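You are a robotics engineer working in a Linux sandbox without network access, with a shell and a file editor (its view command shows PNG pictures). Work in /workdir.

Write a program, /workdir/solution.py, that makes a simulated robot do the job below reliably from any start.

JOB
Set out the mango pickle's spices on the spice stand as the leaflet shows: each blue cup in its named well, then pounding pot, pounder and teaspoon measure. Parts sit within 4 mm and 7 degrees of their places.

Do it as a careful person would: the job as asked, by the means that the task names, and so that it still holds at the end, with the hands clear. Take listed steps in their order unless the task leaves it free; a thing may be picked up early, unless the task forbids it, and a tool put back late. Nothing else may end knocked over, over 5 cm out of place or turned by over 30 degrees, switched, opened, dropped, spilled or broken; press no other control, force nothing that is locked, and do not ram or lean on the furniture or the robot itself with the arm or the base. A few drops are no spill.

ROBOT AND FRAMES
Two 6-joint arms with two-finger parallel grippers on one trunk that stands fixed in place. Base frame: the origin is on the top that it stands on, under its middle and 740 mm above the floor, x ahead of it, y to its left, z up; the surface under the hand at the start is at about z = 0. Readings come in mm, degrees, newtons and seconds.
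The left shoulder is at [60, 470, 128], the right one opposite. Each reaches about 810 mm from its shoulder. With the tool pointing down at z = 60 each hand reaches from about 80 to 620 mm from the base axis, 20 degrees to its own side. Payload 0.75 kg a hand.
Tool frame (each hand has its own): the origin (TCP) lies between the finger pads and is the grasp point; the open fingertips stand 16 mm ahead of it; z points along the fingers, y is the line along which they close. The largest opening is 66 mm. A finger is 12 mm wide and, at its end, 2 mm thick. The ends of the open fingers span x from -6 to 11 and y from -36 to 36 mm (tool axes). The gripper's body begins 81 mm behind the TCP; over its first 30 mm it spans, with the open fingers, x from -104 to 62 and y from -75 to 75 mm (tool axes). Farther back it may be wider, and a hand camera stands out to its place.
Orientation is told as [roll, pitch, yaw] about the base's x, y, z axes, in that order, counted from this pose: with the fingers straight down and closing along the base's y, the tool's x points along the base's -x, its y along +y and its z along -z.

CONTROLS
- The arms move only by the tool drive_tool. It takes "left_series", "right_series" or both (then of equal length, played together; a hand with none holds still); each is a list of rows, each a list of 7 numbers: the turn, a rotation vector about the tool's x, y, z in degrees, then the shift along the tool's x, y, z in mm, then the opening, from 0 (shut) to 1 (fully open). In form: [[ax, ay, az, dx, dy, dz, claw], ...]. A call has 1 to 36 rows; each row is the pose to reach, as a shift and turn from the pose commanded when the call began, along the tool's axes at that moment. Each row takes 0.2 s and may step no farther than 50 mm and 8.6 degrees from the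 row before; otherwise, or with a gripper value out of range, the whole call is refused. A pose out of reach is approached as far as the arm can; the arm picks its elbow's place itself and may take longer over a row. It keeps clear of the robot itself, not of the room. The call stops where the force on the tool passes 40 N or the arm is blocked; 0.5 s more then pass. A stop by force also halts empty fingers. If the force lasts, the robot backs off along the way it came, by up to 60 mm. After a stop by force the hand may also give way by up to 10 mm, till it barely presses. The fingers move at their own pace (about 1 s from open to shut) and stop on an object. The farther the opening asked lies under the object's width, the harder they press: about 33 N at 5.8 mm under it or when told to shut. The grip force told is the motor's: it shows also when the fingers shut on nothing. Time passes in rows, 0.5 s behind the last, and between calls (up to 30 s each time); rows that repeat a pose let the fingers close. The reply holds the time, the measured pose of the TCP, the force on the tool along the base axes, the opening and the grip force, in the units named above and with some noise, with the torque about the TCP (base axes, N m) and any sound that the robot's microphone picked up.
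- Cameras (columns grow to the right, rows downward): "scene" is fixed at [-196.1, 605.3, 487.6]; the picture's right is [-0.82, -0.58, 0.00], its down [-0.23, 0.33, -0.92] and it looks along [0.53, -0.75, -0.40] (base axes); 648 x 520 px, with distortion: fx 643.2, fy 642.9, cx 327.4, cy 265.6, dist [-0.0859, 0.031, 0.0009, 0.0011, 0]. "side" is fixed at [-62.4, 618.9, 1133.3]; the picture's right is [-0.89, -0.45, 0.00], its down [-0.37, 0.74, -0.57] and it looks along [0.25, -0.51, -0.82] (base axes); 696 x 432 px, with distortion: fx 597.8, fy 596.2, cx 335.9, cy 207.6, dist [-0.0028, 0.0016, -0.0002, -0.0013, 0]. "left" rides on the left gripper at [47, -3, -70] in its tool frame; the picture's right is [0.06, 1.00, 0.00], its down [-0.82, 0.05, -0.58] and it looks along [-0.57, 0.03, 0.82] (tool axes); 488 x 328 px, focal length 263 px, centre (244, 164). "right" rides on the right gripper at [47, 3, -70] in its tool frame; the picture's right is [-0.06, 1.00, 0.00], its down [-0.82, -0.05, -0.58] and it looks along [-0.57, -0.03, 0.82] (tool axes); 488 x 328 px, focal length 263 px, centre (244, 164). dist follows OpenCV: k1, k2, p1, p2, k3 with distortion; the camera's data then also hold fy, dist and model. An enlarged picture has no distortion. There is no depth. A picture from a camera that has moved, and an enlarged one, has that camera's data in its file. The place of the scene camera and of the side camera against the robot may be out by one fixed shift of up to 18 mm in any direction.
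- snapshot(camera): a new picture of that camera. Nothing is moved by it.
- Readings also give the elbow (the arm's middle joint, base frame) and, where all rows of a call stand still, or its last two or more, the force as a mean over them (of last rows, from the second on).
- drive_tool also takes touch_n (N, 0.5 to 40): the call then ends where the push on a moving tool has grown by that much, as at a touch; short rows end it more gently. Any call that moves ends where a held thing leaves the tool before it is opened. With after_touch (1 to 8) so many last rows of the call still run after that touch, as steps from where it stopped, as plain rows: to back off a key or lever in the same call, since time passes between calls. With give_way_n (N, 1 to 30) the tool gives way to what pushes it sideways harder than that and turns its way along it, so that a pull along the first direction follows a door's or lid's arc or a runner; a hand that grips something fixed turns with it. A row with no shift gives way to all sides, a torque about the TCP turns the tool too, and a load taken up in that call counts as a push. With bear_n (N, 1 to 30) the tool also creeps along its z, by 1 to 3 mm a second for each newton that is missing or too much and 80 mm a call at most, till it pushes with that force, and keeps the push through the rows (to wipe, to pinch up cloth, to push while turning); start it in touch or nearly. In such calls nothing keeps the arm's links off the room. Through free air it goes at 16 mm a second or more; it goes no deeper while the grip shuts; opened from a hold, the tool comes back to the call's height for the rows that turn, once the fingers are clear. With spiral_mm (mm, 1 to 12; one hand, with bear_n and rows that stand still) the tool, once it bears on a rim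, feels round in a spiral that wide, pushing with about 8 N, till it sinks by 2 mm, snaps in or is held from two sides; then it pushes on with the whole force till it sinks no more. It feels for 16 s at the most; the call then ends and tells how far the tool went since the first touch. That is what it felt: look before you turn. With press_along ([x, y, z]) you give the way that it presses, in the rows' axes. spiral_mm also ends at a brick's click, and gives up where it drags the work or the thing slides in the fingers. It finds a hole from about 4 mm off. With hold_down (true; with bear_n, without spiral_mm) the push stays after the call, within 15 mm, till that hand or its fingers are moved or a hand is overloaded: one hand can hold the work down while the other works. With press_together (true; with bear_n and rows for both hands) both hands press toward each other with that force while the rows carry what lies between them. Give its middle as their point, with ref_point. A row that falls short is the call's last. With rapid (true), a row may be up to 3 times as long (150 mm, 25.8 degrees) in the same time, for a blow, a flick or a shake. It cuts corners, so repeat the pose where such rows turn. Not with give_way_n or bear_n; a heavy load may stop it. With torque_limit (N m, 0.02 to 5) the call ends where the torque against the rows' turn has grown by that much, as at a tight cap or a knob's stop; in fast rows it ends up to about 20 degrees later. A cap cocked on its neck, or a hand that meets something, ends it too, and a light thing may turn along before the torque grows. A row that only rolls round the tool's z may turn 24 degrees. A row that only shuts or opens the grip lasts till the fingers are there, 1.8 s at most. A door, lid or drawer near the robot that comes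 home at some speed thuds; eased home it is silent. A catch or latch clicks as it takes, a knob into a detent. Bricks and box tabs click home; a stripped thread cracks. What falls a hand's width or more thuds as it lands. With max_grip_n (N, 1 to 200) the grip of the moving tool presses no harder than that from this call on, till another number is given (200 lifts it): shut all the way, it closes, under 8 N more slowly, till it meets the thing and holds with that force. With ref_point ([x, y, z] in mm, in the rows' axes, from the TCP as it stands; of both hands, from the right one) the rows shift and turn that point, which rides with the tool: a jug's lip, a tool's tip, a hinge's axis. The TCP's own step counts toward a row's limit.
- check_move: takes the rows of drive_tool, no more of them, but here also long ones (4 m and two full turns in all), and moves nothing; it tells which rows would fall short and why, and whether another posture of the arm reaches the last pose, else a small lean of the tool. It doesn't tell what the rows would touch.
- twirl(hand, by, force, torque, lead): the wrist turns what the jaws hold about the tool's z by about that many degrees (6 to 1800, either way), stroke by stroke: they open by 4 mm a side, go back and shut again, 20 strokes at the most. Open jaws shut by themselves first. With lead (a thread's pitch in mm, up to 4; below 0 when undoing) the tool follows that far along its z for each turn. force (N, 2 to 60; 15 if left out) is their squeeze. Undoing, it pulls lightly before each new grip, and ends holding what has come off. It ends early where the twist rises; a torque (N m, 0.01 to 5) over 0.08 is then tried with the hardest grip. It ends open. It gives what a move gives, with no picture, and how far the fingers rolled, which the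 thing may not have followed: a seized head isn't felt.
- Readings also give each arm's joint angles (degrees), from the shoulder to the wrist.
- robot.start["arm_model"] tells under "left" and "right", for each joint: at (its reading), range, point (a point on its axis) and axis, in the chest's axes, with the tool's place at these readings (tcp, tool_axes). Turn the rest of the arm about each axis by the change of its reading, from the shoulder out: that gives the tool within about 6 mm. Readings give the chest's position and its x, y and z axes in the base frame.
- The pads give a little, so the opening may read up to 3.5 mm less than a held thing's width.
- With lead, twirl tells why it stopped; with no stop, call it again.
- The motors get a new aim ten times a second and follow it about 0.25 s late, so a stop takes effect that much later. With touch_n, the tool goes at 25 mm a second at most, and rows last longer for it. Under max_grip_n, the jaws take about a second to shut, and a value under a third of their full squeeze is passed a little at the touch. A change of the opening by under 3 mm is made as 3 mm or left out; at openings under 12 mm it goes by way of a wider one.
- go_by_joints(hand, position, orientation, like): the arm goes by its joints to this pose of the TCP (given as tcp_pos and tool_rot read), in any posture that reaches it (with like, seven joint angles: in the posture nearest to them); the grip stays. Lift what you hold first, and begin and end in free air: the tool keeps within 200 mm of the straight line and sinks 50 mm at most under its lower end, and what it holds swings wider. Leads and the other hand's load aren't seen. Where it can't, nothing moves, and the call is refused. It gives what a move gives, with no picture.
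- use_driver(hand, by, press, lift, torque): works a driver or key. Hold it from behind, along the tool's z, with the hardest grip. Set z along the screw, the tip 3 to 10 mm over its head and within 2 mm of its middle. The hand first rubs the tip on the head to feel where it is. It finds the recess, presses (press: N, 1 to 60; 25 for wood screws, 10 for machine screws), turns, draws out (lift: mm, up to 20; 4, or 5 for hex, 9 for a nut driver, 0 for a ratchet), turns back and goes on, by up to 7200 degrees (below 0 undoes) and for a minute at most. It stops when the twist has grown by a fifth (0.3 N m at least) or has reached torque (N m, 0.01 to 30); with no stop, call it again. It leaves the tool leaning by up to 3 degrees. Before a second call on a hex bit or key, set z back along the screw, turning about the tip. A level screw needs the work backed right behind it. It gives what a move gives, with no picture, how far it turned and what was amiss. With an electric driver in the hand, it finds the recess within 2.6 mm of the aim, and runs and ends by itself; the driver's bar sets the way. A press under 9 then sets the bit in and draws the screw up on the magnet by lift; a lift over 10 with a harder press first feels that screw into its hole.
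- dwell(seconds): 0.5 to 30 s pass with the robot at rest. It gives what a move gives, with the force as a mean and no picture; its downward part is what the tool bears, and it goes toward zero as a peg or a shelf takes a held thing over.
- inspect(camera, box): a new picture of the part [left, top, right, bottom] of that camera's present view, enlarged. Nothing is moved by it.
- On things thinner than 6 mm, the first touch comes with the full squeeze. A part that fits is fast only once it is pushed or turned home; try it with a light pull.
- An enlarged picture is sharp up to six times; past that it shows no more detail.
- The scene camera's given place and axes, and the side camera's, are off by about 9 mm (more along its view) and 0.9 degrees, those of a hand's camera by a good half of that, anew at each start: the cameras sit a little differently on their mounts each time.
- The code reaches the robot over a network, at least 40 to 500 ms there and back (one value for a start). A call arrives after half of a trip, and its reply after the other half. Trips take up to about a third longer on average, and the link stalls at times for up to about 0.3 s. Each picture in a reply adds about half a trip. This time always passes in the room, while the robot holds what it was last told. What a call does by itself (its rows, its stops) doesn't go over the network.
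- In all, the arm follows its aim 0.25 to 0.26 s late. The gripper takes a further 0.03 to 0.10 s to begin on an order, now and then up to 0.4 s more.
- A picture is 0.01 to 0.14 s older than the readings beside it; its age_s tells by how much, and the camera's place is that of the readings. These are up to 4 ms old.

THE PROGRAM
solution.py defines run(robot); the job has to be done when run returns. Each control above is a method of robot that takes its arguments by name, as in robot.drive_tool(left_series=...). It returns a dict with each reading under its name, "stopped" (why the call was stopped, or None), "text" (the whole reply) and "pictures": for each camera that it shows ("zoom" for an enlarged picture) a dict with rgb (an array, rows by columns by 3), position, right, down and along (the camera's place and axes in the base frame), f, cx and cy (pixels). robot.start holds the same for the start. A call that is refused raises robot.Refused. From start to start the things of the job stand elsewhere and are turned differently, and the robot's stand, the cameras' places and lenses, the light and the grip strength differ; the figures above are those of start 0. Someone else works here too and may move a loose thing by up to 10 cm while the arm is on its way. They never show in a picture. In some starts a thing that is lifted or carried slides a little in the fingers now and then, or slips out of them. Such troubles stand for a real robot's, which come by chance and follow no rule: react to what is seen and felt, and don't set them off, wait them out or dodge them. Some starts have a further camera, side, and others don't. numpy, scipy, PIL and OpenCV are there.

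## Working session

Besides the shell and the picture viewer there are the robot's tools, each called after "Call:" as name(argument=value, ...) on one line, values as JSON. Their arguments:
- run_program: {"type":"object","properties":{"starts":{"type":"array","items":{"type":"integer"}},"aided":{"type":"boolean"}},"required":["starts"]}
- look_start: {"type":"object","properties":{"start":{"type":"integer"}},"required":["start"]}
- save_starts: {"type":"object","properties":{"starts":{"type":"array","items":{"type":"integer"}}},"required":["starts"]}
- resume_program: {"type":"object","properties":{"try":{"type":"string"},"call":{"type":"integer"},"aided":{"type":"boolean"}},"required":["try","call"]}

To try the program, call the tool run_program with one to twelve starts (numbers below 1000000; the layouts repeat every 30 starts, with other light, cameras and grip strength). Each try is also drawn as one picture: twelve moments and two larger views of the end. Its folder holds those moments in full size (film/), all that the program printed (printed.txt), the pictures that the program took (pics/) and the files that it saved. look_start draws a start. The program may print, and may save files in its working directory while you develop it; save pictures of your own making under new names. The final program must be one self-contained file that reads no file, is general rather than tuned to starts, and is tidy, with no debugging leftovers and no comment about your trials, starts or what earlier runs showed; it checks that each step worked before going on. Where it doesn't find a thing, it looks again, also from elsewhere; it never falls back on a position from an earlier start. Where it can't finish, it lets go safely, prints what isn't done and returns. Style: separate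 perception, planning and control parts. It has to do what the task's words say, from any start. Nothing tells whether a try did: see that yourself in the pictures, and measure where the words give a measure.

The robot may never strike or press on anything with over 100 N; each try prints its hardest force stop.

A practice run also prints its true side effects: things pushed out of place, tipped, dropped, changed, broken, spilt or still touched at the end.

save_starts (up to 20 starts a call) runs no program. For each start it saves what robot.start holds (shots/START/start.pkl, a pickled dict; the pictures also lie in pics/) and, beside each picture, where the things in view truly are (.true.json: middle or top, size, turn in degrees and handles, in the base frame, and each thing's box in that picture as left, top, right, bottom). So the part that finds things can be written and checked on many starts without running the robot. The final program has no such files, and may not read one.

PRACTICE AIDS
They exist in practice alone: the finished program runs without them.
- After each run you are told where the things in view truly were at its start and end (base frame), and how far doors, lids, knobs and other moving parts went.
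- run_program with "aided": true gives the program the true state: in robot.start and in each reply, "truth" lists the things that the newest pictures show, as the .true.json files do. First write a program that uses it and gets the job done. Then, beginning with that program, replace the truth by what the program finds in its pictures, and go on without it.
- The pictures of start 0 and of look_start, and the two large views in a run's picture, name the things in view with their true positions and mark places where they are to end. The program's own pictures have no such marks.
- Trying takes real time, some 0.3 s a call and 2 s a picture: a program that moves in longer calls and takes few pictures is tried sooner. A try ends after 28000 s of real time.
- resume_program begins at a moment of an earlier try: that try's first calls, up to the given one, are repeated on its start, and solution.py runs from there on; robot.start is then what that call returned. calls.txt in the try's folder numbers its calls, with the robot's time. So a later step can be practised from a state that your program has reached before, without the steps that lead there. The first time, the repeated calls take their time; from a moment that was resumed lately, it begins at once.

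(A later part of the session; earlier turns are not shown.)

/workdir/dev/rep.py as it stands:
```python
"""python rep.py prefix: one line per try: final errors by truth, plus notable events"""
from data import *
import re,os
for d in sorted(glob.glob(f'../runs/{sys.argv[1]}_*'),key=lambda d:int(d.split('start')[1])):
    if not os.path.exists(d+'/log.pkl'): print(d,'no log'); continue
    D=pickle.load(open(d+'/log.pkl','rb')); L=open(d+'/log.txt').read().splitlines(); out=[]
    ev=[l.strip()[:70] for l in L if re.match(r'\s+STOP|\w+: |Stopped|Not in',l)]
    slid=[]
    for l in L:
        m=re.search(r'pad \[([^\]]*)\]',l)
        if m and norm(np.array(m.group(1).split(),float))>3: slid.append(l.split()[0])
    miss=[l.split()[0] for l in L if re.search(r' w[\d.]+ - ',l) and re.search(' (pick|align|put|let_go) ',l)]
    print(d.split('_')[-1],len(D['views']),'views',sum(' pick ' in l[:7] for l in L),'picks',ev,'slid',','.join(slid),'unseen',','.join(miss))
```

Call:
run_program(starts=[0,1,2,4,6,9,10,11], aided=true)

```text
start 0: the program ran to its end; ended at 596 s after 360 calls; force stops 0; side effects: none; picture: runs/018_start0/film.png
truly, at the start (base frame, mm): turmeric cup middle [303.0, -247.0, 26.0], turned 90.0 degrees; chilli cup middle [335.0, -359.0, 26.0], turned -101.0 degrees; hing cup middle [272.0, 235.0, 26.0], turned -101.0 degrees; mustard cup middle [378.0, 138.0, 26.0], turned -19.0 degrees; salt cup middle [275.0, 119.0, 26.0], turned -153.0 degrees; brass pounding pot middle [237.0, -355.0, 33.0], turned -33.0 degrees; brass pounder middle [370.0, 218.0, 61.0], turned -90.0 degrees; teaspoon measure middle [426.0, -311.0, 16.0], turned -90.0 degrees; spice stand middle [330.0, -67.0, 29.0], turned -90.0 degrees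; spice work board middle [330.0, -67.0, 14.0], turned -90.0 degrees; spice stand leaflet middle [579.0, -35.0, 133.0], turned -93.0 degrees
truly, at the end (base frame, mm): turmeric cup middle [308.0, 29.0, 48.0], turned -91.0 degrees; chilli cup middle [369.0, -4.0, 48.0], turned -91.0 degrees; hing cup middle [394.0, -66.0, 48.0], turned -91.0 degrees; mustard cup middle [369.0, -131.0, 48.0], turned -89.0 degrees; salt cup middle [308.0, -162.0, 48.0], turned -90.0 degrees; brass pounding pot middle [298.0, -67.0, 55.0], turned -33.0 degrees; brass pounder middle [252.0, 11.0, 71.0], turned -90.0 degrees; teaspoon measure middle [253.0, -133.0, 48.0], turned -90.0 degrees; spice stand middle [330.0, -67.0, 29.0], turned -90.0 degrees; spice work board middle [330.0, -67.0, 14.0], turned -90.0 degrees
pictures 100 calls 360

start 1: the program ran to its end; ended at 826 s after 516 calls; force stops 0; side effects: none; picture: runs/018_start1/film.png
truly, at the start (base frame, mm): turmeric cup middle [258.0, -272.0, 26.0], turned -110.0 degrees; chilli cup middle [335.0, -359.0, 26.0], turned -101.0 degrees; hing cup middle [284.0, 212.0, 26.0], turned 5.0 degrees; mustard cup middle [366.0, 140.0, 26.0], turned -95.0 degrees; salt cup middle [229.0, 119.0, 26.0], turned -158.0 degrees; brass pounding pot middle [388.0, -273.0, 33.0], turned 140.0 degrees; brass pounder middle [370.0, 218.0, 61.0], turned -90.0 degrees; teaspoon measure middle [445.0, -366.0, 16.0], turned 169.0 degrees; spice stand middle [330.0, -67.0, 29.0], turned -90.0 degrees; spice work board middle [330.0, -67.0, 14.0], turned -90.0 degrees; spice stand leaflet middle [592.0, -9.0, 133.0], turned -95.0 degrees
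truly, at the end (base frame, mm): turmeric cup middle [308.0, 29.0, 48.0], turned -89.0 degrees; chilli cup middle [369.0, -4.0, 48.0], turned -91.0 degrees; hing cup middle [394.0, -67.0, 48.0], turned -89.0 degrees; mustard cup middle [370.0, -131.0, 48.0], turned -88.0 degrees; salt cup middle [308.0, -162.0, 48.0], turned -89.0 degrees; brass pounding pot middle [298.0, -67.0, 55.0], turned 140.0 degrees; brass pounder middle [252.0, 10.0, 71.0], turned -112.0 degrees; teaspoon measure middle [252.0, -134.0, 48.0], turned -90.0 degrees; spice stand middle [330.0, -67.0, 29.0], turned -90.0 degrees; spice work board middle [330.0, -67.0, 14.0], turned -90.0 degrees
pictures 159 calls 516

start 2: the program ran to its end; ended at 648 s after 322 calls; force stops 0; side effects: none; picture: runs/018_start2/film.png
truly, at the start (base frame, mm): turmeric cup middle [277.0, -230.0, 26.0], turned 162.0 degrees; chilli cup middle [285.0, -309.0, 26.0], turned -101.0 degrees; hing cup middle [261.0, 261.0, 26.0], turned -86.0 degrees; mustard cup middle [353.0, 182.0, 26.0], turned -29.0 degrees; salt cup middle [208.0, 183.0, 26.0], turned -74.0 degrees; brass pounding pot middle [165.0, -321.0, 33.0], turned 146.0 degrees; brass pounder middle [320.0, 268.0, 61.0], turned -90.0 degrees; teaspoon measure middle [376.0, -262.0, 16.0], turned -90.0 degrees; spice stand middle [280.0, -17.0, 29.0], turned -90.0 degrees; spice work board middle [280.0, -17.0, 14.0], turned -90.0 degrees; spice stand leaflet middle [541.0, 18.0, 133.0], turned -95.0 degrees
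truly, at the end (base frame, mm): turmeric cup middle [258.0, 79.0, 48.0], turned -89.0 degrees; chilli cup middle [319.0, 48.0, 48.0], turned -91.0 degrees; hing cup middle [344.0, -16.0, 48.0], turned -92.0 degrees; mustard cup middle [319.0, -81.0, 48.0], turned -90.0 degrees; salt cup middle [259.0, -111.0, 48.0], turned -90.0 degrees; brass pounding pot middle [249.0, -17.0, 55.0], turned 96.0 degrees; brass pounder middle [202.0, 62.0, 71.0], turned -90.0 degrees; teaspoon measure middle [203.0, -84.0, 48.0], turned -90.0 degrees; steel tray middle [160.0, 755.0, 11.0], turned -90.0 degrees
pictures 94 calls 322

start 4: the program ran to its end; ended at 522 s after 297 calls; force stops 0; side effects: none; picture: runs/018_start4/film.png
truly, at the start (base frame, mm): turmeric cup middle [108.0, -222.0, 26.0], turned -110.0 degrees; chilli cup middle [185.0, -309.0, 26.0], turned -101.0 degrees; hing cup middle [292.0, 244.0, 26.0], turned -129.0 degrees; mustard cup middle [217.0, 192.0, 26.0], turned -177.0 degrees; salt cup middle [110.0, 229.0, 26.0], turned -157.0 degrees; brass pounding pot middle [83.0, -298.0, 33.0], turned -176.0 degrees; brass pounder middle [220.0, 268.0, 61.0], turned -90.0 degrees; teaspoon measure middle [256.0, -244.0, 16.0], turned 90.0 degrees; spice stand leaflet middle [436.0, -45.0, 133.0], turned -95.0 degrees; spice stand middle [180.0, -17.0, 29.0], turned -90.0 degrees; spice work board middle [180.0, -17.0, 14.0], turned -90.0 degrees
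truly, at the end (base frame, mm): turmeric cup middle [157.0, 79.0, 48.0], turned -88.0 degrees; chilli cup middle [220.0, 48.0, 48.0], turned -90.0 degrees; hing cup middle [243.0, -18.0, 48.0], turned -89.0 degrees; mustard cup middle [219.0, -82.0, 48.0], turned -93.0 degrees; salt cup middle [159.0, -113.0, 48.0], turned -91.0 degrees; brass pounding pot middle [149.0, -16.0, 55.0], turned 154.0 degrees; brass pounder middle [101.0, 61.0, 71.0], turned -90.0 degrees; teaspoon measure middle [102.0, -83.0, 48.0], turned -90.0 degrees; spice stand leaflet middle [436.0, -45.0, 133.0], turned -95.0 degrees
pictures 92 calls 297

start 6: the program ran to its end; ended at 1025 s after 480 calls; force stops 0; side effects: none; picture: runs/018_start6/film.png
truly, at the start (base frame, mm): turmeric cup middle [219.0, -279.0, 26.0], turned -35.0 degrees; chilli cup middle [282.0, -372.0, 26.0], turned -12.0 degrees; hing cup middle [263.0, 235.0, 26.0], turned 133.0 degrees; mustard cup middle [375.0, 148.0, 26.0], turned 77.0 degrees; salt cup middle [258.0, 133.0, 26.0], turned -74.0 degrees; brass pounding pot middle [353.0, -295.0, 33.0], turned 88.0 degrees; brass pounder middle [370.0, 218.0, 61.0], turned -90.0 degrees; teaspoon measure middle [425.0, -354.0, 16.0], turned 81.0 degrees; spice stand middle [330.0, -67.0, 29.0], turned -90.0 degrees; spice work board middle [330.0, -67.0, 14.0], turned -90.0 degrees; spice stand leaflet middle [575.0, -154.0, 133.0], turned -89.0 degrees
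truly, at the end (base frame, mm): turmeric cup middle [308.0, 28.0, 48.0], turned -89.0 degrees; chilli cup middle [369.0, -2.0, 48.0], turned -90.0 degrees; hing cup middle [394.0, -66.0, 48.0], turned -91.0 degrees; mustard cup middle [369.0, -130.0, 48.0], turned -88.0 degrees; salt cup middle [308.0, -161.0, 48.0], turned -91.0 degrees; brass pounding pot middle [299.0, -66.0, 55.0], turned 88.0 degrees; brass pounder middle [252.0, 11.0, 71.0], turned -90.0 degrees; teaspoon measure middle [252.0, -133.0, 48.0], turned -90.0 degrees; steel tray middle [210.0, 705.0, 11.0], turned -90.0 degrees; spice stand leaflet middle [575.0, -154.0, 133.0], turned -89.0 degrees; spice stand middle [330.0, -67.0, 29.0], turned -90.0 degrees; spice work board middle [330.0, -67.0, 14.0], turned -90.0 degrees
pictures 126 calls 480

start 9: the program ran to its end; ended at 613 s after 349 calls; force stops 0; side effects: none; picture: runs/018_start9/film.png
truly, at the start (base frame, mm): turmeric cup middle [306.0, -272.0, 26.0], turned 110.0 degrees; chilli cup middle [236.0, -362.0, 26.0], turned 20.0 degrees; hing cup middle [444.0, 231.0, 26.0], turned -18.0 degrees; mustard cup middle [327.0, 136.0, 26.0], turned 156.0 degrees; salt cup middle [231.0, 142.0, 26.0], turned -128.0 degrees; brass pounding pot middle [349.0, -364.0, 33.0], turned -78.0 degrees; brass pounder middle [370.0, 218.0, 61.0], turned -90.0 degrees; teaspoon measure middle [426.0, -311.0, 16.0], turned -90.0 degrees; spice stand middle [330.0, -67.0, 29.0], turned -90.0 degrees; spice work board middle [330.0, -67.0, 14.0], turned -90.0 degrees; spice stand leaflet middle [587.0, -113.0, 133.0], turned -89.0 degrees
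truly, at the end (base frame, mm): turmeric cup middle [308.0, 28.0, 48.0], turned -89.0 degrees; chilli cup middle [369.0, -3.0, 48.0], turned -90.0 degrees; hing cup middle [394.0, -66.0, 48.0], turned -91.0 degrees; mustard cup middle [370.0, -131.0, 48.0], turned -89.0 degrees; salt cup middle [307.0, -162.0, 48.0], turned -89.0 degrees; brass pounding pot middle [298.0, -67.0, 55.0], turned -78.0 degrees; brass pounder middle [252.0, 10.0, 71.0], turned -90.0 degrees; teaspoon measure middle [253.0, -133.0, 48.0], turned -90.0 degrees; spice stand middle [330.0, -67.0, 29.0], turned -90.0 degrees; spice stand leaflet middle [587.0, -113.0, 133.0], turned -89.0 degrees; spice work board middle [330.0, -67.0, 14.0], turned -90.0 degrees
pictures 108 calls 349

start 10: the program ran to its end; ended at 521 s after 316 calls; force stops 0; side effects: none; picture: runs/018_start10/film.png
truly, at the start (base frame, mm): turmeric cup middle [69.0, -246.0, 26.0], turned -108.0 degrees; chilli cup middle [219.0, -321.0, 26.0], turned 10.0 degrees; hing cup middle [68.0, 267.0, 26.0], turned -1.0 degrees; mustard cup middle [243.0, 184.0, 26.0], turned 35.0 degrees; salt cup middle [108.0, 183.0, 26.0], turned -74.0 degrees; brass pounding pot middle [200.0, -222.0, 33.0], turned -90.0 degrees; brass pounder middle [220.0, 268.0, 61.0], turned -90.0 degrees; teaspoon measure middle [276.0, -262.0, 16.0], turned -90.0 degrees; spice stand leaflet middle [447.0, -76.0, 133.0], turned -97.0 degrees
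truly, at the end (base frame, mm): turmeric cup middle [157.0, 79.0, 48.0], turned -90.0 degrees; chilli cup middle [219.0, 47.0, 48.0], turned -89.0 degrees; hing cup middle [243.0, -18.0, 48.0], turned -93.0 degrees; mustard cup middle [220.0, -80.0, 48.0], turned -92.0 degrees; salt cup middle [158.0, -113.0, 48.0], turned -87.0 degrees; brass pounding pot middle [148.0, -17.0, 55.0], turned -90.0 degrees; brass pounder middle [102.0, 61.0, 71.0], turned -91.0 degrees; teaspoon measure middle [103.0, -82.0, 48.0], turned -90.0 degrees; spice stand leaflet middle [447.0, -76.0, 133.0], turned -97.0 degrees
pictures 84 calls 316

start 11: the program ran to its end; ended at 701 s after 368 calls; force stops 0; side effects: none; picture: runs/018_start11/film.png
truly, at the start (base frame, mm): turmeric cup middle [101.0, -278.0, 26.0], turned -135.0 degrees; chilli cup middle [204.0, -300.0, 26.0], turned -170.0 degrees; hing cup middle [70.0, 268.0, 26.0], turned -115.0 degrees; mustard cup middle [235.0, 193.0, 26.0], turned 72.0 degrees; salt cup middle [75.0, 181.0, 26.0], turned 120.0 degrees; brass pounding pot middle [200.0, -222.0, 33.0], turned -90.0 degrees; brass pounder middle [220.0, 268.0, 61.0], turned -90.0 degrees; teaspoon measure middle [276.0, -262.0, 16.0], turned -90.0 degrees
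truly, at the end (base frame, mm): turmeric cup middle [158.0, 77.0, 48.0], turned -89.0 degrees; chilli cup middle [219.0, 47.0, 48.0], turned -90.0 degrees; hing cup middle [244.0, -17.0, 48.0], turned -88.0 degrees; mustard cup middle [219.0, -81.0, 48.0], turned -92.0 degrees; salt cup middle [158.0, -114.0, 48.0], turned -90.0 degrees; brass pounding pot middle [149.0, -18.0, 55.0], turned -91.0 degrees; brass pounder middle [103.0, 61.0, 71.0], turned -90.0 degrees; teaspoon measure middle [102.0, -84.0, 48.0], turned -90.0 degrees
pictures 105 calls 368
```

```bash
cd /workdir; ls; wc -l src/*.py dev/*.py; cd dev; python rep.py 018
```

```text
build.py
dev
pics
runs
shots
solution.py
src
src_v1
start0
summary.py
view
   354 src/a_model.py
    89 src/b_calib.py
   242 src/c1_view.py
   200 src/c2_parts.py
   189 src/c3_scene.py
   223 src/d_plan.py
   140 src/e_control.py
   302 src/f_job.py
    33 dev/base0.py
    32 dev/data.py
    17 dev/e1.py
    35 dev/e2.py
    32 dev/e3.py
    51 dev/e4.py
    10 dev/e5.py
    17 dev/e6.py
     8 dev/ed.py
    56 dev/fing.py
   106 dev/fit0.py
    26 dev/fit1.py
    24 dev/fit2.py
    12 dev/fit3.py
    47 dev/fit4.py
    13 dev/fr1.py
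    19 dev/kin0.py
    17 dev/m1.py
     6 dev/m2.py
    12 dev/mosaic.py
    19 dev/p1.py
    26 dev/p2.py
     9 dev/p3.py
    11 dev/pegs.py
    15 dev/rec.py
    26 dev/rect.py
    13 dev/rep.py
     3 dev/s1.py
    12 dev/s2.py
     5 dev/s3.py
     7 dev/s4.py
    11 dev/s5.py
    19 dev/show.py
  1739 dev/sol.py
    13 dev/sway.py
    12 dev/t1.py
    19 dev/t10.py
    39 dev/t11.py
    20 dev/t2.py
     7 dev/t3.py
    34 dev/t4.py
    16 dev/t5.py
    15 dev/t6.py
    19 dev/t7.py
    18 dev/t8.py
    19 dev/t9.py
    22 dev/top.py
    40 dev/trace.py
     4 dev/v1.py
    11 dev/y1.py
    14 dev/z1.py
    42 dev/z2.py
     3 dev/z3.py
     4 dev/z4.py
    10 dev/z5.py
    35 dev/z6.py
  4643 total
start0 100 views 11 picks [] slid 93 unseen 
start1 159 views 13 picks ['turmeric: it is no longer where it was', 'pounder: it does not go down into its place'] slid 95,96,97,98,99,100,101,102,103,104,105,106,107,113,114,115,116,117,118,119,120,121,122,123,124,125,126,127,128,129,130,131 unseen 130
start2 94 views 10 picks [] slid  unseen 
start4 92 views 9 picks [] slid  unseen 
start6 126 views 13 picks ['STOP 135 stopped in row 8 (left hand): the held thing left the tool; t', 'hing: the left arm stopped: stopped in row 8 (left hand): the held thi'] slid 25,26,27,28,58,59,60 unseen 
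start9 108 views 11 picks [] slid  unseen 
start10 84 views 9 picks ['STOP 251 stopped in row 6 (left hand): the held thing left the tool; t', 'pounder: the left arm stopped: stopped in row 6 (left hand): the held '] slid  unseen 
start11 105 views 10 picks [] slid  unseen 
```

```bash
cd /workdir; cat src/f_job.py
```

```text
# ======================================================================================
# The job
# ======================================================================================

STAND_GUESSES = ((250, -40, 0), (170, 0, 0), (340, -80, 0), (250, 60, 0), (250, -140, 0))  # base frame
BOARD_SPOTS = lattice((-60, 60), (230, -230, 0), (20,))
TABLE_SPOTS = np.vstack([lattice((-170,), (250, 110, -110, -250), (20,)), lattice((-60, 90), (370, -370), (20,))])
ATTEMPTS = 8


class Unfinished(Exception):
    """The job cannot be carried on."""


def in_place(part):
    place = PLACES[part.name]
    miss = (part.pose - place)[:3, 3]
    turned = 0 if part.shape in (POT, POUNDER) else wrap(yaw_of(part.pose) - yaw_of(place))
    return norm(miss[:2]) < 2.8 and abs(miss[2]) < 4 and lean_of(part.pose) < 5 * DEG and abs(turned) < 3.5 * DEG


class Job:
    """Takes the leaflet's steps in order, with one hand at work and the other at rest."""

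    def __init__(self, robot):
        start = robot.start
        self.calibration = Calibration({hand: nominal_mount(start["pictures"][hand], read_pose(start, hand))
                                        for hand in HANDS})
        self.calibration.seed_stand(upright(STAND_GUESSES[0]))
        self.scene = Scene(self.calibration)
        self.planner = Planner(self.calibration, self.scene)
        self.arms = {hand: Arm(robot, hand, self.calibration) for hand in HANDS}
        self.mounted = {hand: self.scene.learn_mount(View(hand, start["pictures"][hand], arm.reading, arm.opening))
                        for hand, arm in self.arms.items()}
        self.active = None  # the hand at work
        self.done = set()  # the parts that have been seen in their places

    # ---- Moving and looking ----

    def rest_pose(self, hand):
        return inv(self.calibration.stand()) @ tool_pose((330, 430 * SIDE[hand], 250), 0)

    def use(self, hand):
        """This hand's arm, once the other is out of its way; with None, both rest."""
        if self.active not in (None, hand):
            self.go(self.arms[self.active], self.rest_pose(self.active))
        self.active = hand
        return self.arms.get(hand)

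    def go(self, arm, goal):
        """Take the hand, with what it holds, to a pose by a clear route."""
        points, part = hand_points(arm.opening), self.scene.held()
        if part:
            part.pose = arm.pose @ part.grip
            points = np.vstack([points, carry(part.grip, part.shape.skin)])
        path = self.planner.route(arm.hand, arm.pose, goal, points, 10, [part])
        if path is None:
            raise Setback("there is no clear route")
        arm.follow(path, 20 if part else 30)

    def look(self, arm):
        """Take a picture; gives the parts seen."""
        view = arm.picture()
        if not self.mounted[arm.hand]:
            self.mounted[arm.hand] = self.scene.learn_mount(view)
        return self.scene.observe(view)

    def view(self, target, distance, slant, bearing=None, hands=HANDS):
        """Look at a point with the hand that does so best, if any can."""
        options = {hand: self.planner.viewpoint(hand, self.arms[hand].pose, np.array(target), distance, slant, bearing)
                   for hand in hands}
        hand = min(hands, key=lambda hand: options[hand][0] + (0 if hand == self.active else 2))
        if np.isfinite(options[hand][0]):
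            arm = self.use(hand)
            self.go(arm, options[hand][1])
            self.look(arm)

    # ---- Getting to know the scene ----

    def prepare(self):
        for hand, arm in self.arms.items():
            arm.wake()
            arm.follow(self.planner.sweep(hand, arm.pose, self.rest_pose(hand)))
        self.find_stand()
        for hand in ("right", "left"):
            self.calibrate(hand)
            self.view((0, 230 * SIDE[hand], 20), 330, 10 * DEG, np.pi, [hand])
            self.view((0, 230 * SIDE[hand], 20), 300, 30 * DEG, -90 * DEG * SIDE[hand], [hand])

    def find_stand(self):
        for hand, guess in itertools.product(("right", "left"), STAND_GUESSES):
            goal = inv(self.calibration.stand()) @ tool_pose(np.add(guess, (0, -10, 260)), 0, 20 * DEG)
            if np.isfinite(self.planner.strain(hand, goal)):
                arm = self.use(hand)
                self.go(arm, goal)
                self.look(arm)
                if self.scene.sightings[hand]:
                    return
        raise Setback("the spice stand was not found")

    def calibrate(self, hand):
        """Look at the stand from several sides, till this arm's errors are known."""
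        for slant, bearing in ((15, None), (30, 120), (30, 60), (20, 150), (20, 90), (10, 180), (35, 100)):
            self.view((0, 0, STAND_TOP), 250 if slant < 30 else 220, slant * DEG,
                      bearing and bearing * DEG * SIDE[hand], [hand])
            if self.scene.sightings[hand] >= 3 and self.mounted[hand] and bearing not in (None, 120):
                return
        raise Setback(f"the {hand} hand could not be calibrated")

    def search(self, name):
        """Look round for missing parts: once for any, and from all sides for those like the named one."""
        leads = [part.middle for part in self.scene.parts + [self.scene.lost] if part and not self.scene.knows(part)]
        looks = [(lead, 190, slant, bearing) for slant, bearing in ((20, None), (30, 90), (30, -90)) for lead in leads]
        looks += [(spot, 270, 15, None) for spot in BOARD_SPOTS]
        further = [(spot, 270, 15, None) for spot in TABLE_SPOTS]
        further += [(spot, 220, 30, bearing) for bearing in (90, -90, 180) for spot in BOARD_SPOTS]
        for count, (spot, distance, slant, bearing) in enumerate(looks + further):
            if not any(count < len(looks) or SHAPES[other] is SHAPES[name] for other in self.scene.missing()):
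                return
            self.view(spot, distance, slant * DEG, bearing and bearing * DEG)

    def locate(self, name):
        """The named part, once a picture has shown where it now is."""
        for bearing in (None, 90, -90, 180):
            part = self.scene.part(name)
            if part and not part.sure:
                self.view(part.middle, 160, 30 * DEG, bearing and bearing * DEG)
        if part in self.scene.parts and not part.sure:
            self.scene.lose(part)
        self.search(name)
        if name in self.scene.missing():
            raise Unfinished(f"the {name} was not found")
        return self.scene.part(name)

    def read_label(self, cup):
        """Walk the camera round a cup till it is clear which way its label faces."""
        for offset in (0, 0, 40, -40, 80, -80, 180):
            if cup.label.doubt < 2.2 * DEG:
                return
            self.view(cup.middle + [0, 0, 6], 150, 38 * DEG, yaw_of(cup.pose) + np.pi + offset * DEG)
            if cup not in self.scene.parts:
                raise Setback("it is no longer where it was")
        if cup.label.doubt > 6 * DEG:
            cup.label = Label()
            raise Setback("its label was not made out")

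    # ---- Picking and placing ----

    def pick(self, arm, part, hold):
        """Come down round the part, correcting by sight on the way; grasp it and lift it clear."""
        name, planned, (point, _, squeeze) = part.name, part.pose, GRASPS[part.shape]
        wide, clear = openings(part.shape)[0], part.shape.height - point[2] + 20
        if abs(arm.opening - wide) > 3:
            arm.set_opening(wide)
        self.go(arm, raised(planned @ hold, clear))
        for height in (clear, 0):
            arm.settle(raised(part.pose @ hold, height), 1.0)
            if part not in self.look(arm) or part.name != name:
                part.sure = False
                raise Setback("it is not where it was")
            if norm(((part.pose - planned) @ hold)[:3, 3]) > 12 or angle_between(part.pose, planned) > 20 * DEG:
                raise Setback("it has moved")
            arm.settle(raised(part.pose @ hold, height), 1.0)
        part.grip, part.label, part.sure = inv(hold), Label(), False
        arm.set_opening(0, max_grip_n=squeeze)
        self.check_hold(arm, part)
        arm.rise(seat_depth(part.shape, part.pose) + 15, 8)

    @staticmethod
    def holds(arm, part):
        return -6 < arm.opening - GRASPS[part.shape][1] < 4

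    def check_hold(self, arm, part):
        if not self.holds(arm, part):
            raise Setback("it is not between the fingers")

    def align(self, arm, part, goal):
        """Bring the held part to a pose by sight, allowing for how it may have slid in the fingers."""
        for _ in range(4):
            self.look(arm)
            self.check_hold(arm, part)
            if not np.isfinite(self.planner.release_costs(arm.hand, part, goal[None])):
                raise Setback("it has slid too far in the fingers")
            close = norm((part.pose - goal)[:3, 3]) < 4 and angle_between(part.pose, goal) < 3 * DEG
            arm.settle(goal @ inv(part.grip), 0.6, part.grip[:3, 3])
            if close:
                return

    def lower(self, arm, part, goal):
        """Lower the held part to a pose; tells whether it got there or came to bear on something."""
        arm.follow([goal @ inv(part.grip)], 4, in_touch=True)
        self.look(arm)
        self.check_hold(arm, part)
        return part.pose[2, 3] < goal[2, 3] + 3.2 and lean_of(part.pose) < 4 * DEG

    def put(self, arm, part, place):
        """Carry the held part over a place, try it gently in the opening, and let go once it is seated."""
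        depth, aim = seat_depth(part.shape, place), place
        self.go(arm, raised(place, depth + 12) @ inv(part.grip))
        for _ in range(7):
            self.align(arm, part, raised(aim, depth + 4))
            if (not depth or self.lower(arm, part, raised(aim, depth - 4.5))) and self.lower(arm, part, raised(place, -0.5)):
                return self.let_go(arm, part)
            aim = shifted(aim, np.clip(0.6 * (place - part.pose)[:3, 3] * [1, 1, 0], -1, 1))
            arm.follow([raised(aim, depth + 7) @ inv(part.grip)], 6, in_touch=True)
        raise Setback("it does not go down into its place")

    def let_go(self, arm, part):
        part.grip, part.sure = None, False
        arm.set_opening(openings(part.shape)[1])
        arm.rise(part.shape.height - GRASPS[part.shape][0][2] + 22)
        self.look(arm)
        arm.set_opening(FULL_OPENING)

    # ---- When a step does not work out ----

    def set_down(self, arm, part):
        """Put the held part on a clear place or, failing that, on whatever is under it."""
        place = self.planner.refuge(arm.hand, part)
        with contextlib.suppress(Setback):
            if place is not None:
                self.put(arm, part, place)
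        if part.grip is not None and self.holds(arm, part):
            skin = carry(arm.pose @ part.grip, part.shape.skin)
            with contextlib.suppress(Setback):
                arm.touch_down((skin[:, 2] - support_height(skin[:, :2])).min())
            self.let_go(arm, part)

    def recover(self):
        """Empty the working hand without dropping anything, and draw it back."""
        arm, part = self.arms.get(self.active), self.scene.held()
        if part and self.holds(arm, part):
            with contextlib.suppress(Setback):
                self.set_down(arm, part)
        if self.scene.held():
            spot = (arm.pose @ part.grip)[:2, 3]
            part.pose, part.grip, part.sure = upright((*spot, support_height(spot)), yaw_of(part.pose)), None, False
        if arm:
            with contextlib.suppress(Setback):
                arm.set_opening(FULL_OPENING)
                arm.rise(np.clip(200 - arm.pose[2, 3], 1, 50))

    # ---- The steps ----

    def examine(self, name):
        """The named part, looked at closely enough to tell whether it is in its place."""
        part = self.locate(name)
        if not in_place(part) and norm((part.pose - PLACES[name])[:3, 3]) < 20:
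            part.sure = False
            part = self.locate(name)
        if part.shape is CUP:
            self.read_label(part)
        return part

    def set_out(self, name):
        """See the part into its place; tells whether it had to be moved."""
        self.done.discard(name)
        for attempt in range(ATTEMPTS + 1):
            try:
                part = self.examine(name)
                if part.name != name:
                    continue
                if in_place(part):
                    self.done.add(name)
                    return attempt > 0
                if attempt < ATTEMPTS:
                    hop = self.planner.hop(part)
                    if not np.isfinite(hop.cost):
                        part.sure = False
                        raise Setback("no hand can take it to its place")
                    arm = self.use(hop.hand)
                    self.pick(arm, part, hop.hold)
                    self.put(arm, part, hop.place)
            except Setback as setback:
                print(f"{name}: {setback}")
                self.recover()
        raise Unfinished(f"the {name} could not be brought to its place")

    def do(self):
        """Set out the parts in order, then go over them again till none needs moving."""
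        self.prepare()
        for _ in range(3):
            if not any([self.set_out(name) for name in ORDER]):
                return
            for part in self.scene.parts:
                part.sure = False
            self.view((0, 0, STAND_TOP), 230, 15 * DEG)


def run(robot):
    job = Job(robot)
    try:
        job.do()
    except (Setback, Unfinished) as trouble:
        print(f"Stopped: {trouble}.")
        job.recover()
    with contextlib.suppress(Setback):
        job.use(None)
    undone = [name for name in ORDER if name not in job.done]
    print(f"Not in place: {', '.join(undone)}." if undone else "All parts are in place.")
```

```bash
cd /workdir; cat src/a_model.py src/b_calib.py
```

```text
"""Set out the mango pickle's spices on the spice stand.

The hand cameras do all the seeing. The stand serves as a calibration target, so that
parts and hands are known in the *table frame*: origin on the table under the stand's
middle, x towards the stand's back, y to the left, z up. Lengths are mm, angles radians.

The file has five parts: models, calibration, perception, planning and control; the job
that ties them together comes last.
"""
import contextlib
import itertools
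from dataclasses import dataclass, field

import cv2
import numpy as np
from scipy.ndimage import maximum_filter1d
from scipy.optimize import linear_sum_assignment
from scipy.spatial.transform import Rotation

# ======================================================================================
# Models: rigid motions, the robot, the stand and the parts
# ======================================================================================

DEG = np.pi / 180
DOWN = np.diag([-1.0, 1.0, -1.0])  # the tool's axes with the fingers straight down
inv = np.linalg.inv
norm = np.linalg.norm


def rigid(rotation=np.eye(3), position=(0, 0, 0)):
    """4x4 poses from rotations and positions; either may be a stack."""
    rotation, position = np.asarray(rotation, float), np.asarray(position, float)
    pose = np.zeros(np.broadcast_shapes(rotation.shape[:-2], position.shape[:-1]) + (4, 4))
    pose[..., :3, :3], pose[..., :3, 3], pose[..., 3, 3] = rotation, position, 1
    return pose


def turn(axis, angle):
    """Rotation matrices about axis 0, 1 or 2."""
    angle = np.asarray(angle, float)
    i, j = (axis + 1) % 3, (axis + 2) % 3
    rotation = np.zeros(angle.shape + (3, 3))
    rotation[..., axis, axis] = 1
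    rotation[..., i, i] = rotation[..., j, j] = np.cos(angle)
    rotation[..., j, i], rotation[..., i, j] = np.sin(angle), -np.sin(angle)
    return rotation


def from_twist(twist):
    """Poses from (rotation vector, shift)."""
    twist = np.asarray(twist, float)
    return rigid(Rotation.from_rotvec(twist[..., :3]).as_matrix(), twist[..., 3:])


def to_twist(pose):
    return np.concatenate([Rotation.from_matrix(pose[..., :3, :3]).as_rotvec(), pose[..., :3, 3]], -1)


def carry(pose, points):
    """Points (n, 3) as each of the poses places them."""
    return np.asarray(points, float) @ np.swapaxes(pose[..., :3, :3], -1, -2) + pose[..., None, :3, 3]


def shifted(pose, shift):
    return rigid(position=shift) @ pose


def raised(pose, height):
    return shifted(pose, (0, 0, height))


def wrap(angle):
    return (angle + np.pi) % (2 * np.pi) - np.pi


def upright(position, yaw=0.0):
    return rigid(turn(2, yaw), position)


def yaw_of(pose):
    return np.arctan2(pose[..., 1, 0], pose[..., 0, 0])


def lean_of(pose):
    """The angle between a part's axis and the vertical."""
    return np.arccos(np.clip(pose[..., 2, 2], -1, 1))


def angle_between(first, second):
    return norm(to_twist(inv(first) @ second)[:3])


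def tool_pose(position, yaw, pitch=0.0, roll=0.0):
    return rigid(turn(2, yaw) @ turn(1, pitch) @ turn(0, roll) @ DOWN, position)


def tool_angles(pose):
    """Yaw, pitch and roll of a tool pose."""
    return Rotation.from_matrix(pose[..., :3, :3] @ DOWN).as_euler("ZYX")


def ring(centre, radius, count):
    """Points and anticlockwise tangents of a level circle."""
    angle = np.arange(count) * 2 * np.pi / count
    cos, sin, zero = np.cos(angle), np.sin(angle), np.zeros(count)
    return np.asarray(centre) + radius * np.c_[cos, sin, zero], np.c_[-sin, cos, zero]


def line(start, end, count):
    """Points and tangents of a segment, without its ends."""
    start, end = np.asarray(start, float), np.asarray(end, float)
    share = np.arange(1, count + 1)[:, None] / (count + 1)
    return start + share * (end - start), np.tile((end - start) / norm(end - start), (count, 1))


def join(pieces):
    """Concatenate tuples of arrays column by column."""
    return tuple(np.concatenate(column) for column in zip(*pieces))


def lattice(*axes):
    return np.array(list(itertools.product(*axes)), float)


# ---- The arms ------------------------------------------------------------------------

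HANDS = ("left", "right")
SIDE = {"left": 1, "right": -1}
SHOULDER = {hand: np.array([60.0, 470.0 * side, 128.0]) for hand, side in SIDE.items()}
UPPER_ARM, FOREARM, HAND_LENGTH = np.array([60.0, 0.0, 300.0]), 300.0, 200.0
WRIST_TO_TOOL = np.array([[0.0, 0.0, 1.0], [0.0, 1.0, 0.0], [-1.0, 0.0, 0.0]])
FULL_OPENING = 66.0
PAD = np.array([2.0, 0.0, 8.0])  # midway between the pads, where they bite, tool frame
FINGERTIP = np.array([3.0, 0.0, 16.0])  # midway between the fingers' ends, tool frame


def forward_kinematics(hand, joints):
    """The tool's pose in the base frame for six joint angles, counted as on the right arm."""
    q = np.moveaxis(np.asarray(joints), -1, 0)
    upper = turn(2, q[0]) @ turn(1, q[1])
    fore = upper @ turn(1, q[2] - np.pi / 2)
    axes = fore @ turn(0, q[3]) @ turn(1, q[4]) @ turn(0, q[5]) @ WRIST_TO_TOOL
    wrist = SHOULDER[hand] + upper @ UPPER_ARM + FOREARM * fore[..., 0]
    return rigid(axes, wrist + HAND_LENGTH * axes[..., 2])


def wrist_from_shoulder(hand, pose):
    return pose[..., :3, 3] - HAND_LENGTH * pose[..., :3, 2] - SHOULDER[hand]


def drawn_in(hand, pose, span):
    """The pose moved level towards the shoulder, if need be, till the wrist is within this span."""
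    wrist = wrist_from_shoulder(hand, pose)
    share = min(np.sqrt(span ** 2 - wrist[2] ** 2) / norm(wrist[:2]), 1)
    return shifted(pose, (*(share - 1) * wrist[:2], 0))


def inverse_kinematics(hand, pose):
    """The elbow-up joint angles for tool poses in the base frame."""
    wrist = wrist_from_shoulder(hand, pose)
    upper, crook = norm(UPPER_ARM), np.arctan2(UPPER_ARM[0], UPPER_ARM[2])
    span = np.clip(norm(wrist, axis=-1), 20, upper + FOREARM - 0.01)
    waist = np.arctan2(wrist[..., 1], wrist[..., 0])
    shoulder = (np.arctan2(norm(wrist[..., :2], axis=-1), wrist[..., 2]) - crook
                - np.arccos((upper ** 2 + span ** 2 - FOREARM ** 2) / (2 * upper * span)))
    elbow = np.pi + crook - np.arccos((upper ** 2 + FOREARM ** 2 - span ** 2) / (2 * upper * FOREARM))
    fore = turn(2, waist) @ turn(1, shoulder + elbow - np.pi / 2)
    rest = np.swapaxes(fore, -1, -2) @ pose[..., :3, :3] @ WRIST_TO_TOOL.T
    return np.stack([waist, shoulder, elbow, np.arctan2(rest[..., 1, 0], -rest[..., 2, 0]),
                     np.arccos(np.clip(rest[..., 0, 0], -1, 1)),
                     np.arctan2(rest[..., 0, 1], rest[..., 0, 2])], -1)


def gravity_load(joints):
    """The weight's torque on each joint, in rough proportion."""
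    q = np.moveaxis(np.asarray(joints), -1, 0)
    dip = q[1] + q[2] - np.pi / 2
    wrist = 0.25 * (np.cos(dip) * np.cos(q[4]) - np.sin(dip) * np.sin(q[4]) * np.cos(q[3]))
    elbow = 0.6 * np.cos(dip) + wrist
    return np.stack([0 * dip, np.sin(q[1] + 0.2) + elbow, elbow, 0 * dip, wrist, 0 * dip], -1)


# A finger's cross-sections: z, its span in x, its span in y beyond half the opening.
FINGER_SECTIONS = np.array([[16, -2, 8.2, 0, 2.3], [-14, -12.7, 14.3, 3, 14.8], [-33, -20, 19, 5, 23],
                            [-42, -28, 27, 6, 26], [-52, -28, 27, 6, 26], [-70, -20, 20, 6, 26]])


def finger_corners(opening, side, depths):
    """Corners of one finger's cross-sections at these tool z."""
    table = FINGER_SECTIONS[::-1]
    back, front, inner, outer = (np.interp(depths, table[:, 0], table[:, k]) for k in range(1, 5))
    return np.concatenate([np.c_[x, side * (opening / 2 + y), depths]
                           for x in (back, (back + front) / 2, front) for y in (inner, outer)])


# ---- The stand -----------------------------------------------------------------------

SPICES = ("turmeric", "chilli", "hing", "mustard", "salt")
ORDER = SPICES + ("pot", "pounder", "spoon")  # the leaflet's steps
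BOARD_TOP, STAND_TOP = 8.0, 40.0
BOARD_HALF, STAND_HALF = np.array([120.0, 330.0]), np.array([102.0, 134.0])
WELL_FLOOR, HOLE_FLOOR, PEG_TOP = 30.0, 18.0, 50.0
POT_WELL, POUNDER_HOLE = np.array([-32.0, 0.0]), np.array([-78.0, 78.0])
SPOKE = {name: (2 - k) * 42 * DEG for k, name in enumerate(SPICES)}
WELLS = {name: POT_WELL + 96 * np.array([np.cos(a), np.sin(a)]) for name, a in SPOKE.items()}
PEGS = lattice((-87.5, -68.5), (-117, -57))
PEG_HALF = np.array([2.5, 5.0])
WOOD, WHITE = np.array([160.0, 100.0, 60.0]), np.array([215.0, 215.0, 212.0])
LABEL_COLOUR = dict(zip(SPICES, np.array([[235.0, 195, 70], [205, 80, 60], [225, 222, 180],
                                          [70, 65, 45], [235, 235, 235]])))

# Where each part's foot belongs. A cup's label lies on its -x side, the spoon's bowl on its +x side.
PLACES = {name: upright([*WELLS[name], WELL_FLOOR]) for name in SPICES}
PLACES["pot"] = upright([*POT_WELL, WELL_FLOOR])
PLACES["pounder"] = upright([*POUNDER_HOLE, HOLE_FLOOR])
PLACES["spoon"] = upright([-78.0, -66.5, STAND_TOP], 90 * DEG)


def rectangle(half, z):
    """Corners of a level rectangle about the origin, anticlockwise."""
    return np.c_[np.array([[-1, -1], [1, -1], [1, 1], [-1, 1]]) * half, np.full(4, z)]


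def label_corners(name):
    spoke = upright([*POT_WELL, 0], SPOKE[name])
    return carry(spoke, rectangle((6.55, 20.1), STAND_TOP) + [59.3, 0, 0])


# ---- The parts -----------------------------------------------------------------------

class Turned:
    """A solid of revolution standing on the origin, given by (radius, height) pairs."""

    def __init__(self, profile, material=None, bore=0.0):
        self.radii, self.heights = np.array(profile, float).T
        self.radius, self.height = self.radii.max(), self.heights[-1]
        self.material, self.hollow = material, bore
        self.skin = np.concatenate([ring((0, 0, z), r, 16)[0] for r, z in profile])
        # points that show the part's material (weight above zero) or its contents (below zero)
        if bore:
            points = np.vstack([ring((0, 0, self.height), bore + 0.5, 24)[0], ring((0, 0, self.height - 3), 10, 6)[0]])
            self.probes = points, np.repeat([1.0, -1.0], [24, 6])
        else:
            heights = np.linspace(0.25, 0.95, 4) * self.height
            points = np.vstack([ring((0, 0, z), np.interp(z, self.heights, self.radii) - 1, 10)[0] for z in heights])
            self.probes = points, np.ones(len(points))

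    def distance(self, points):
        """Roughly how far points lie outside the solid; negative inside."""
        z = points[..., 2]
        radial = norm(points[..., :2], axis=-1) - np.interp(z, self.heights, self.radii)
        return corner_distance(radial, np.maximum(-z, z - self.height))

    def creases(self, eye):
        """Points and tangents that may lie on the outline as seen from the eye."""
        pieces = [ring((0, 0, z), r, int(2.4 * r) + 12) for r, z in zip(self.radii, self.heights)]
        bearing, reach = np.arctan2(eye[1], eye[0]), max(norm(eye[:2]), 1e-6)
        for r0, r1, z0, z1 in zip(self.radii, self.radii[1:], self.heights, self.heights[1:]):
            cosine = (r0 - (z0 - eye[2]) * (r1 - r0) / (z1 - z0)) / reach
            if abs(cosine) < 1 and z1 - z0 > 4:
                for angle in bearing + np.arccos(cosine) * np.array([-1, 1]):
                    cos, sin = np.cos(angle), np.sin(angle)
                    pieces.append(line((r0 * cos, r0 * sin, z0), (r1 * cos, r1 * sin, z1), int((z1 - z0) / 2.5)))
        return join(pieces)

    def mouth(self):
        """The inner edge of the rim."""
        return ring((0, 0, self.height), self.hollow, 60)

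    def hulls(self):
        """Convex pieces that together cover the solid."""
        return [self.skin[k:k + 32] for k in range(0, len(self.skin) - 16, 16)]


class Spoon:
    """The teaspoon measure, lying along x about its middle with the bowl at +x."""
    BOWL = Turned([(14.2, 0), (15, 1), (15, 16)], bore=12.45)
    BOWL_AT = np.array([44.5, 0.0, 0.0])
    HANDLE_AT, HANDLE_HALF, ROUNDING = np.array([-14.0, 0.0, 8.0]), np.array([45.5, 6.0, 8.0]), 1.3
    radius, height, material, hollow = 60.0, 16.0, "pale wood", 0.0

    def __init__(self):
        self.handle = self.HANDLE_AT + lattice(*[(-1, 1)] * 3) * self.HANDLE_HALF
        self.skin = np.vstack([self.BOWL.skin + self.BOWL_AT,
                               self.HANDLE_AT + lattice(np.linspace(-1, 1, 8), (-1, 1), (-1, 1)) * self.HANDLE_HALF])
        points = np.vstack([lattice(np.linspace(-56, 22, 5), (-4, 4), (14,)), ring(self.BOWL_AT + [0, 0, 13], 13, 8)[0],
                            lattice((-50, -10), (-17, 17), (7,))])
        self.probes = points, np.repeat([1.0, -1.0], [18, 4])

    def distance(self, points):
        return np.minimum(self.BOWL.distance(points - self.BOWL_AT),
                          box_distance(points - self.HANDLE_AT, self.HANDLE_HALF - self.ROUNDING) - self.ROUNDING)

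    def creases(self, eye):
        points, tangents = self.BOWL.creases(eye - self.BOWL_AT)
        pieces = [(points + self.BOWL_AT, tangents)]
        core = self.HANDLE_AT + lattice(*[(-1, 1)] * 3) * (self.HANDLE_HALF - self.ROUNDING)
        for start, end in itertools.combinations(core, 2):
            if np.count_nonzero(start != end) == 1:
                across = np.cross(end - start, eye - start)
                across *= self.ROUNDING / (norm(across) + 1e-9)
                pieces += [line(start + k * across, end + k * across, 24 if start[0] != end[0] else 6) for k in (-1, 1)]
        return join(pieces)

    def mouth(self):
        points, tangents = self.BOWL.mouth()
        return points + self.BOWL_AT, tangents

    def hulls(self):
        return [self.BOWL.skin + self.BOWL_AT, self.handle]


def corner_distance(first, second):
    """Distance to the meet of two half spaces at right angles, from the distance to each."""
    return np.hypot(np.maximum(first, 0), np.maximum(second, 0)) + np.minimum(np.maximum(first, second), 0)


def box_distance(points, half):
    beyond = np.abs(points) - half
    return norm(np.maximum(beyond, 0), axis=-1) + np.minimum(beyond.max(-1), 0)


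CUP = Turned([(23.4, 0), (24.85, 1.5), (24.85, 35.8)], "blue", bore=23.2)
POT = Turned([(26, 0), (27, 1), (27, 11.5), (25, 16), (25, 41), (28, 49.2), (27.3, 50)], "brass")
POUNDER = Turned([(7, 0), (11, 4), (11, 23), (7, 39.5), (6.9, 87), (9.5, 93), (9.5, 101.8), (5.8, 106)], "brass")
HOLDER = Turned([(20, 0), (20, 20)])  # the pounder's socket on the work board
SPOON = Spoon()

# How each is held: the point between the pads, the width there, and the squeeze in N.
GRASPS = {CUP: ((0, 0, 25.5), 50.0, 18.0), POT: ((0, 0, 42), 55.0, 33.0),
          POUNDER: ((0, 0, 96), 19.0, 33.0), SPOON: ((-28, 0, 12), 12.0, 33.0)}
SHAPES = {**dict.fromkeys(SPICES, CUP), "pot": POT, "pounder": POUNDER, "spoon": SPOON}


def on_stand(spots):
    return (np.abs(spots) < STAND_HALF).all(-1)


def support_height(spots):
    """The height of what a part stands on at these spots (n, 2)."""
    height = np.where((np.abs(spots) < BOARD_HALF + 10).all(-1), BOARD_TOP, 0)
    height = np.where(on_stand(spots), STAND_TOP, height)
    for name in ORDER[:-1]:
        height = np.where(norm(spots - PLACES[name][:2, 3], axis=-1) < 7, PLACES[name][2, 3], height)
    return height


def seat_depth(shape, pose):
    """How deep a part at this pose sits in a well, in a socket or between the pegs."""
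    if on_stand(pose[:2, 3]):
        brim = PEG_TOP if shape is SPOON else STAND_TOP
    else:
        brim = BOARD_TOP + HOLDER.height if shape is POUNDER else 0
    return max(brim - pose[2, 3], 0) if lean_of(pose) < 20 * DEG else 0


# ======================================================================================
# Calibration: where the hands and their cameras truly are
# ======================================================================================

class Calibration:
    """A Kalman filter over the stand's place and the errors in both arms' readings."""
    ARM_SPREAD = {"joints": np.array([1.0, 0.7, 0.7, 3.0, 3.0, 3.0]) * DEG,
                  "flex": np.array([0.01, 0.5, 0.7, 0.01, 1.5, 0.01]) * DEG,
                  "base": np.array([5.0, 5.0, 4.0]),
                  "mount": np.r_[[0.5 * DEG] * 3, 5.0, 4.0, 6.0],
                  "local": np.r_[[0.15 * DEG] * 3, 0.7, 0.7, 0.9]}
    LOCAL_RANGE = 15 * DEG  # joint travel over which the local error is renewed

    def __init__(self, mounts):
        self.nominal_mount = mounts
        self.slots, spread = {"stand": slice(0, 3)}, [300.0, 300.0, 30 * DEG]
        for hand, (key, values) in itertools.product(HANDS, self.ARM_SPREAD.items()):
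            self.slots[hand, key] = slice(len(spread), len(spread) + len(values))
            spread += list(values)
        self.spread = np.array(spread)
        self.state, self.covariance = np.zeros(len(spread)), np.diag(self.spread ** 2)
        self.posture = {}

    def stand(self, state=None):
        """The table frame in the base frame."""
        x, y, yaw = (self.state if state is None else state)[self.slots["stand"]]
        return upright((x, y, 0), yaw)

    def seed_stand(self, pose):
        self.state[self.slots["stand"]] = *pose[:2, 3], yaw_of(pose)

    def mount(self, hand, state=None):
        """The camera in the tool frame."""
        state = self.state if state is None else state
        return self.nominal_mount[hand] @ from_twist(state[self.slots[hand, "mount"]])

    def tool(self, hand, reading, state=None):
        """The tool's true pose in the table frame for a pose as the robot reads it."""
        state = self.state if state is None else state
        offsets, flex, base, local = (state[self.slots[hand, key]] for key in ("joints", "flex", "base", "local"))
        joints = inverse_kinematics(hand, reading)
        pose = forward_kinematics(hand, joints + offsets + flex * gravity_load(joints))
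        pose = rigid(from_twist(local)[:3, :3] @ pose[..., :3, :3], pose[..., :3, 3] + base + local[3:])
        return inv(self.stand(state)) @ pose

    def camera(self, hand, reading, state=None):
        return self.tool(hand, reading, state) @ self.mount(hand, state)

    def reading_for(self, hand, pose):
        """What the robot has to read for the tool to be truly at this pose."""
        reading = self.stand() @ pose
        for _ in range(4):
            reading = reading @ inv(self.tool(hand, reading)) @ pose
        return reading

    def note_posture(self, hand, reading):
        """Let the local error fade as the arm leaves the posture where it was measured."""
        joints = inverse_kinematics(hand, reading)
        travel = norm((joints - self.posture.get(hand, joints)) * [1, 1, 1, 0.5, 0.5, 0.3])
        self.posture[hand] = joints
        keep = np.ones(len(self.state))
        keep[self.slots[hand, "local"]] = np.exp(-travel / self.LOCAL_RANGE)
        self.state *= keep
        self.covariance = self.covariance * np.outer(keep, keep) + np.diag((1 - keep ** 2) * self.spread ** 2)

    def _linearise(self, predict, state):
        pose, steps = predict(state), 1e-4 * self.spread
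        moved = np.array([predict(state + step) for step in np.diag(steps)])
        return pose, to_twist(inv(pose) @ moved).T / steps

    def expect(self, predict):
        """The pose that predict(state) gives at present, and its information matrix."""
        pose, jacobian = self._linearise(predict, self.state)
        return pose, inv(jacobian @ self.covariance @ jacobian.T + np.eye(6) * 1e-9)

    def update(self, predict, fit):
        """Take in a fit of the pose that predict(state) models."""
        state = self.state
        for _ in range(3):
            pose, jacobian = self._linearise(predict, state)
            prior = jacobian @ self.covariance @ jacobian.T
            gain = self.covariance @ jacobian.T @ inv(np.eye(6) + fit.information @ prior)
            miss = to_twist(inv(fit.pose) @ pose) + jacobian @ (self.state - state)
            state = self.state - gain @ (fit.information @ miss + fit.gradient)
        self.state = state
        self.covariance = self.covariance - gain @ fit.information @ jacobian @ self.covariance
        self.covariance = (self.covariance + self.covariance.T) / 2
```

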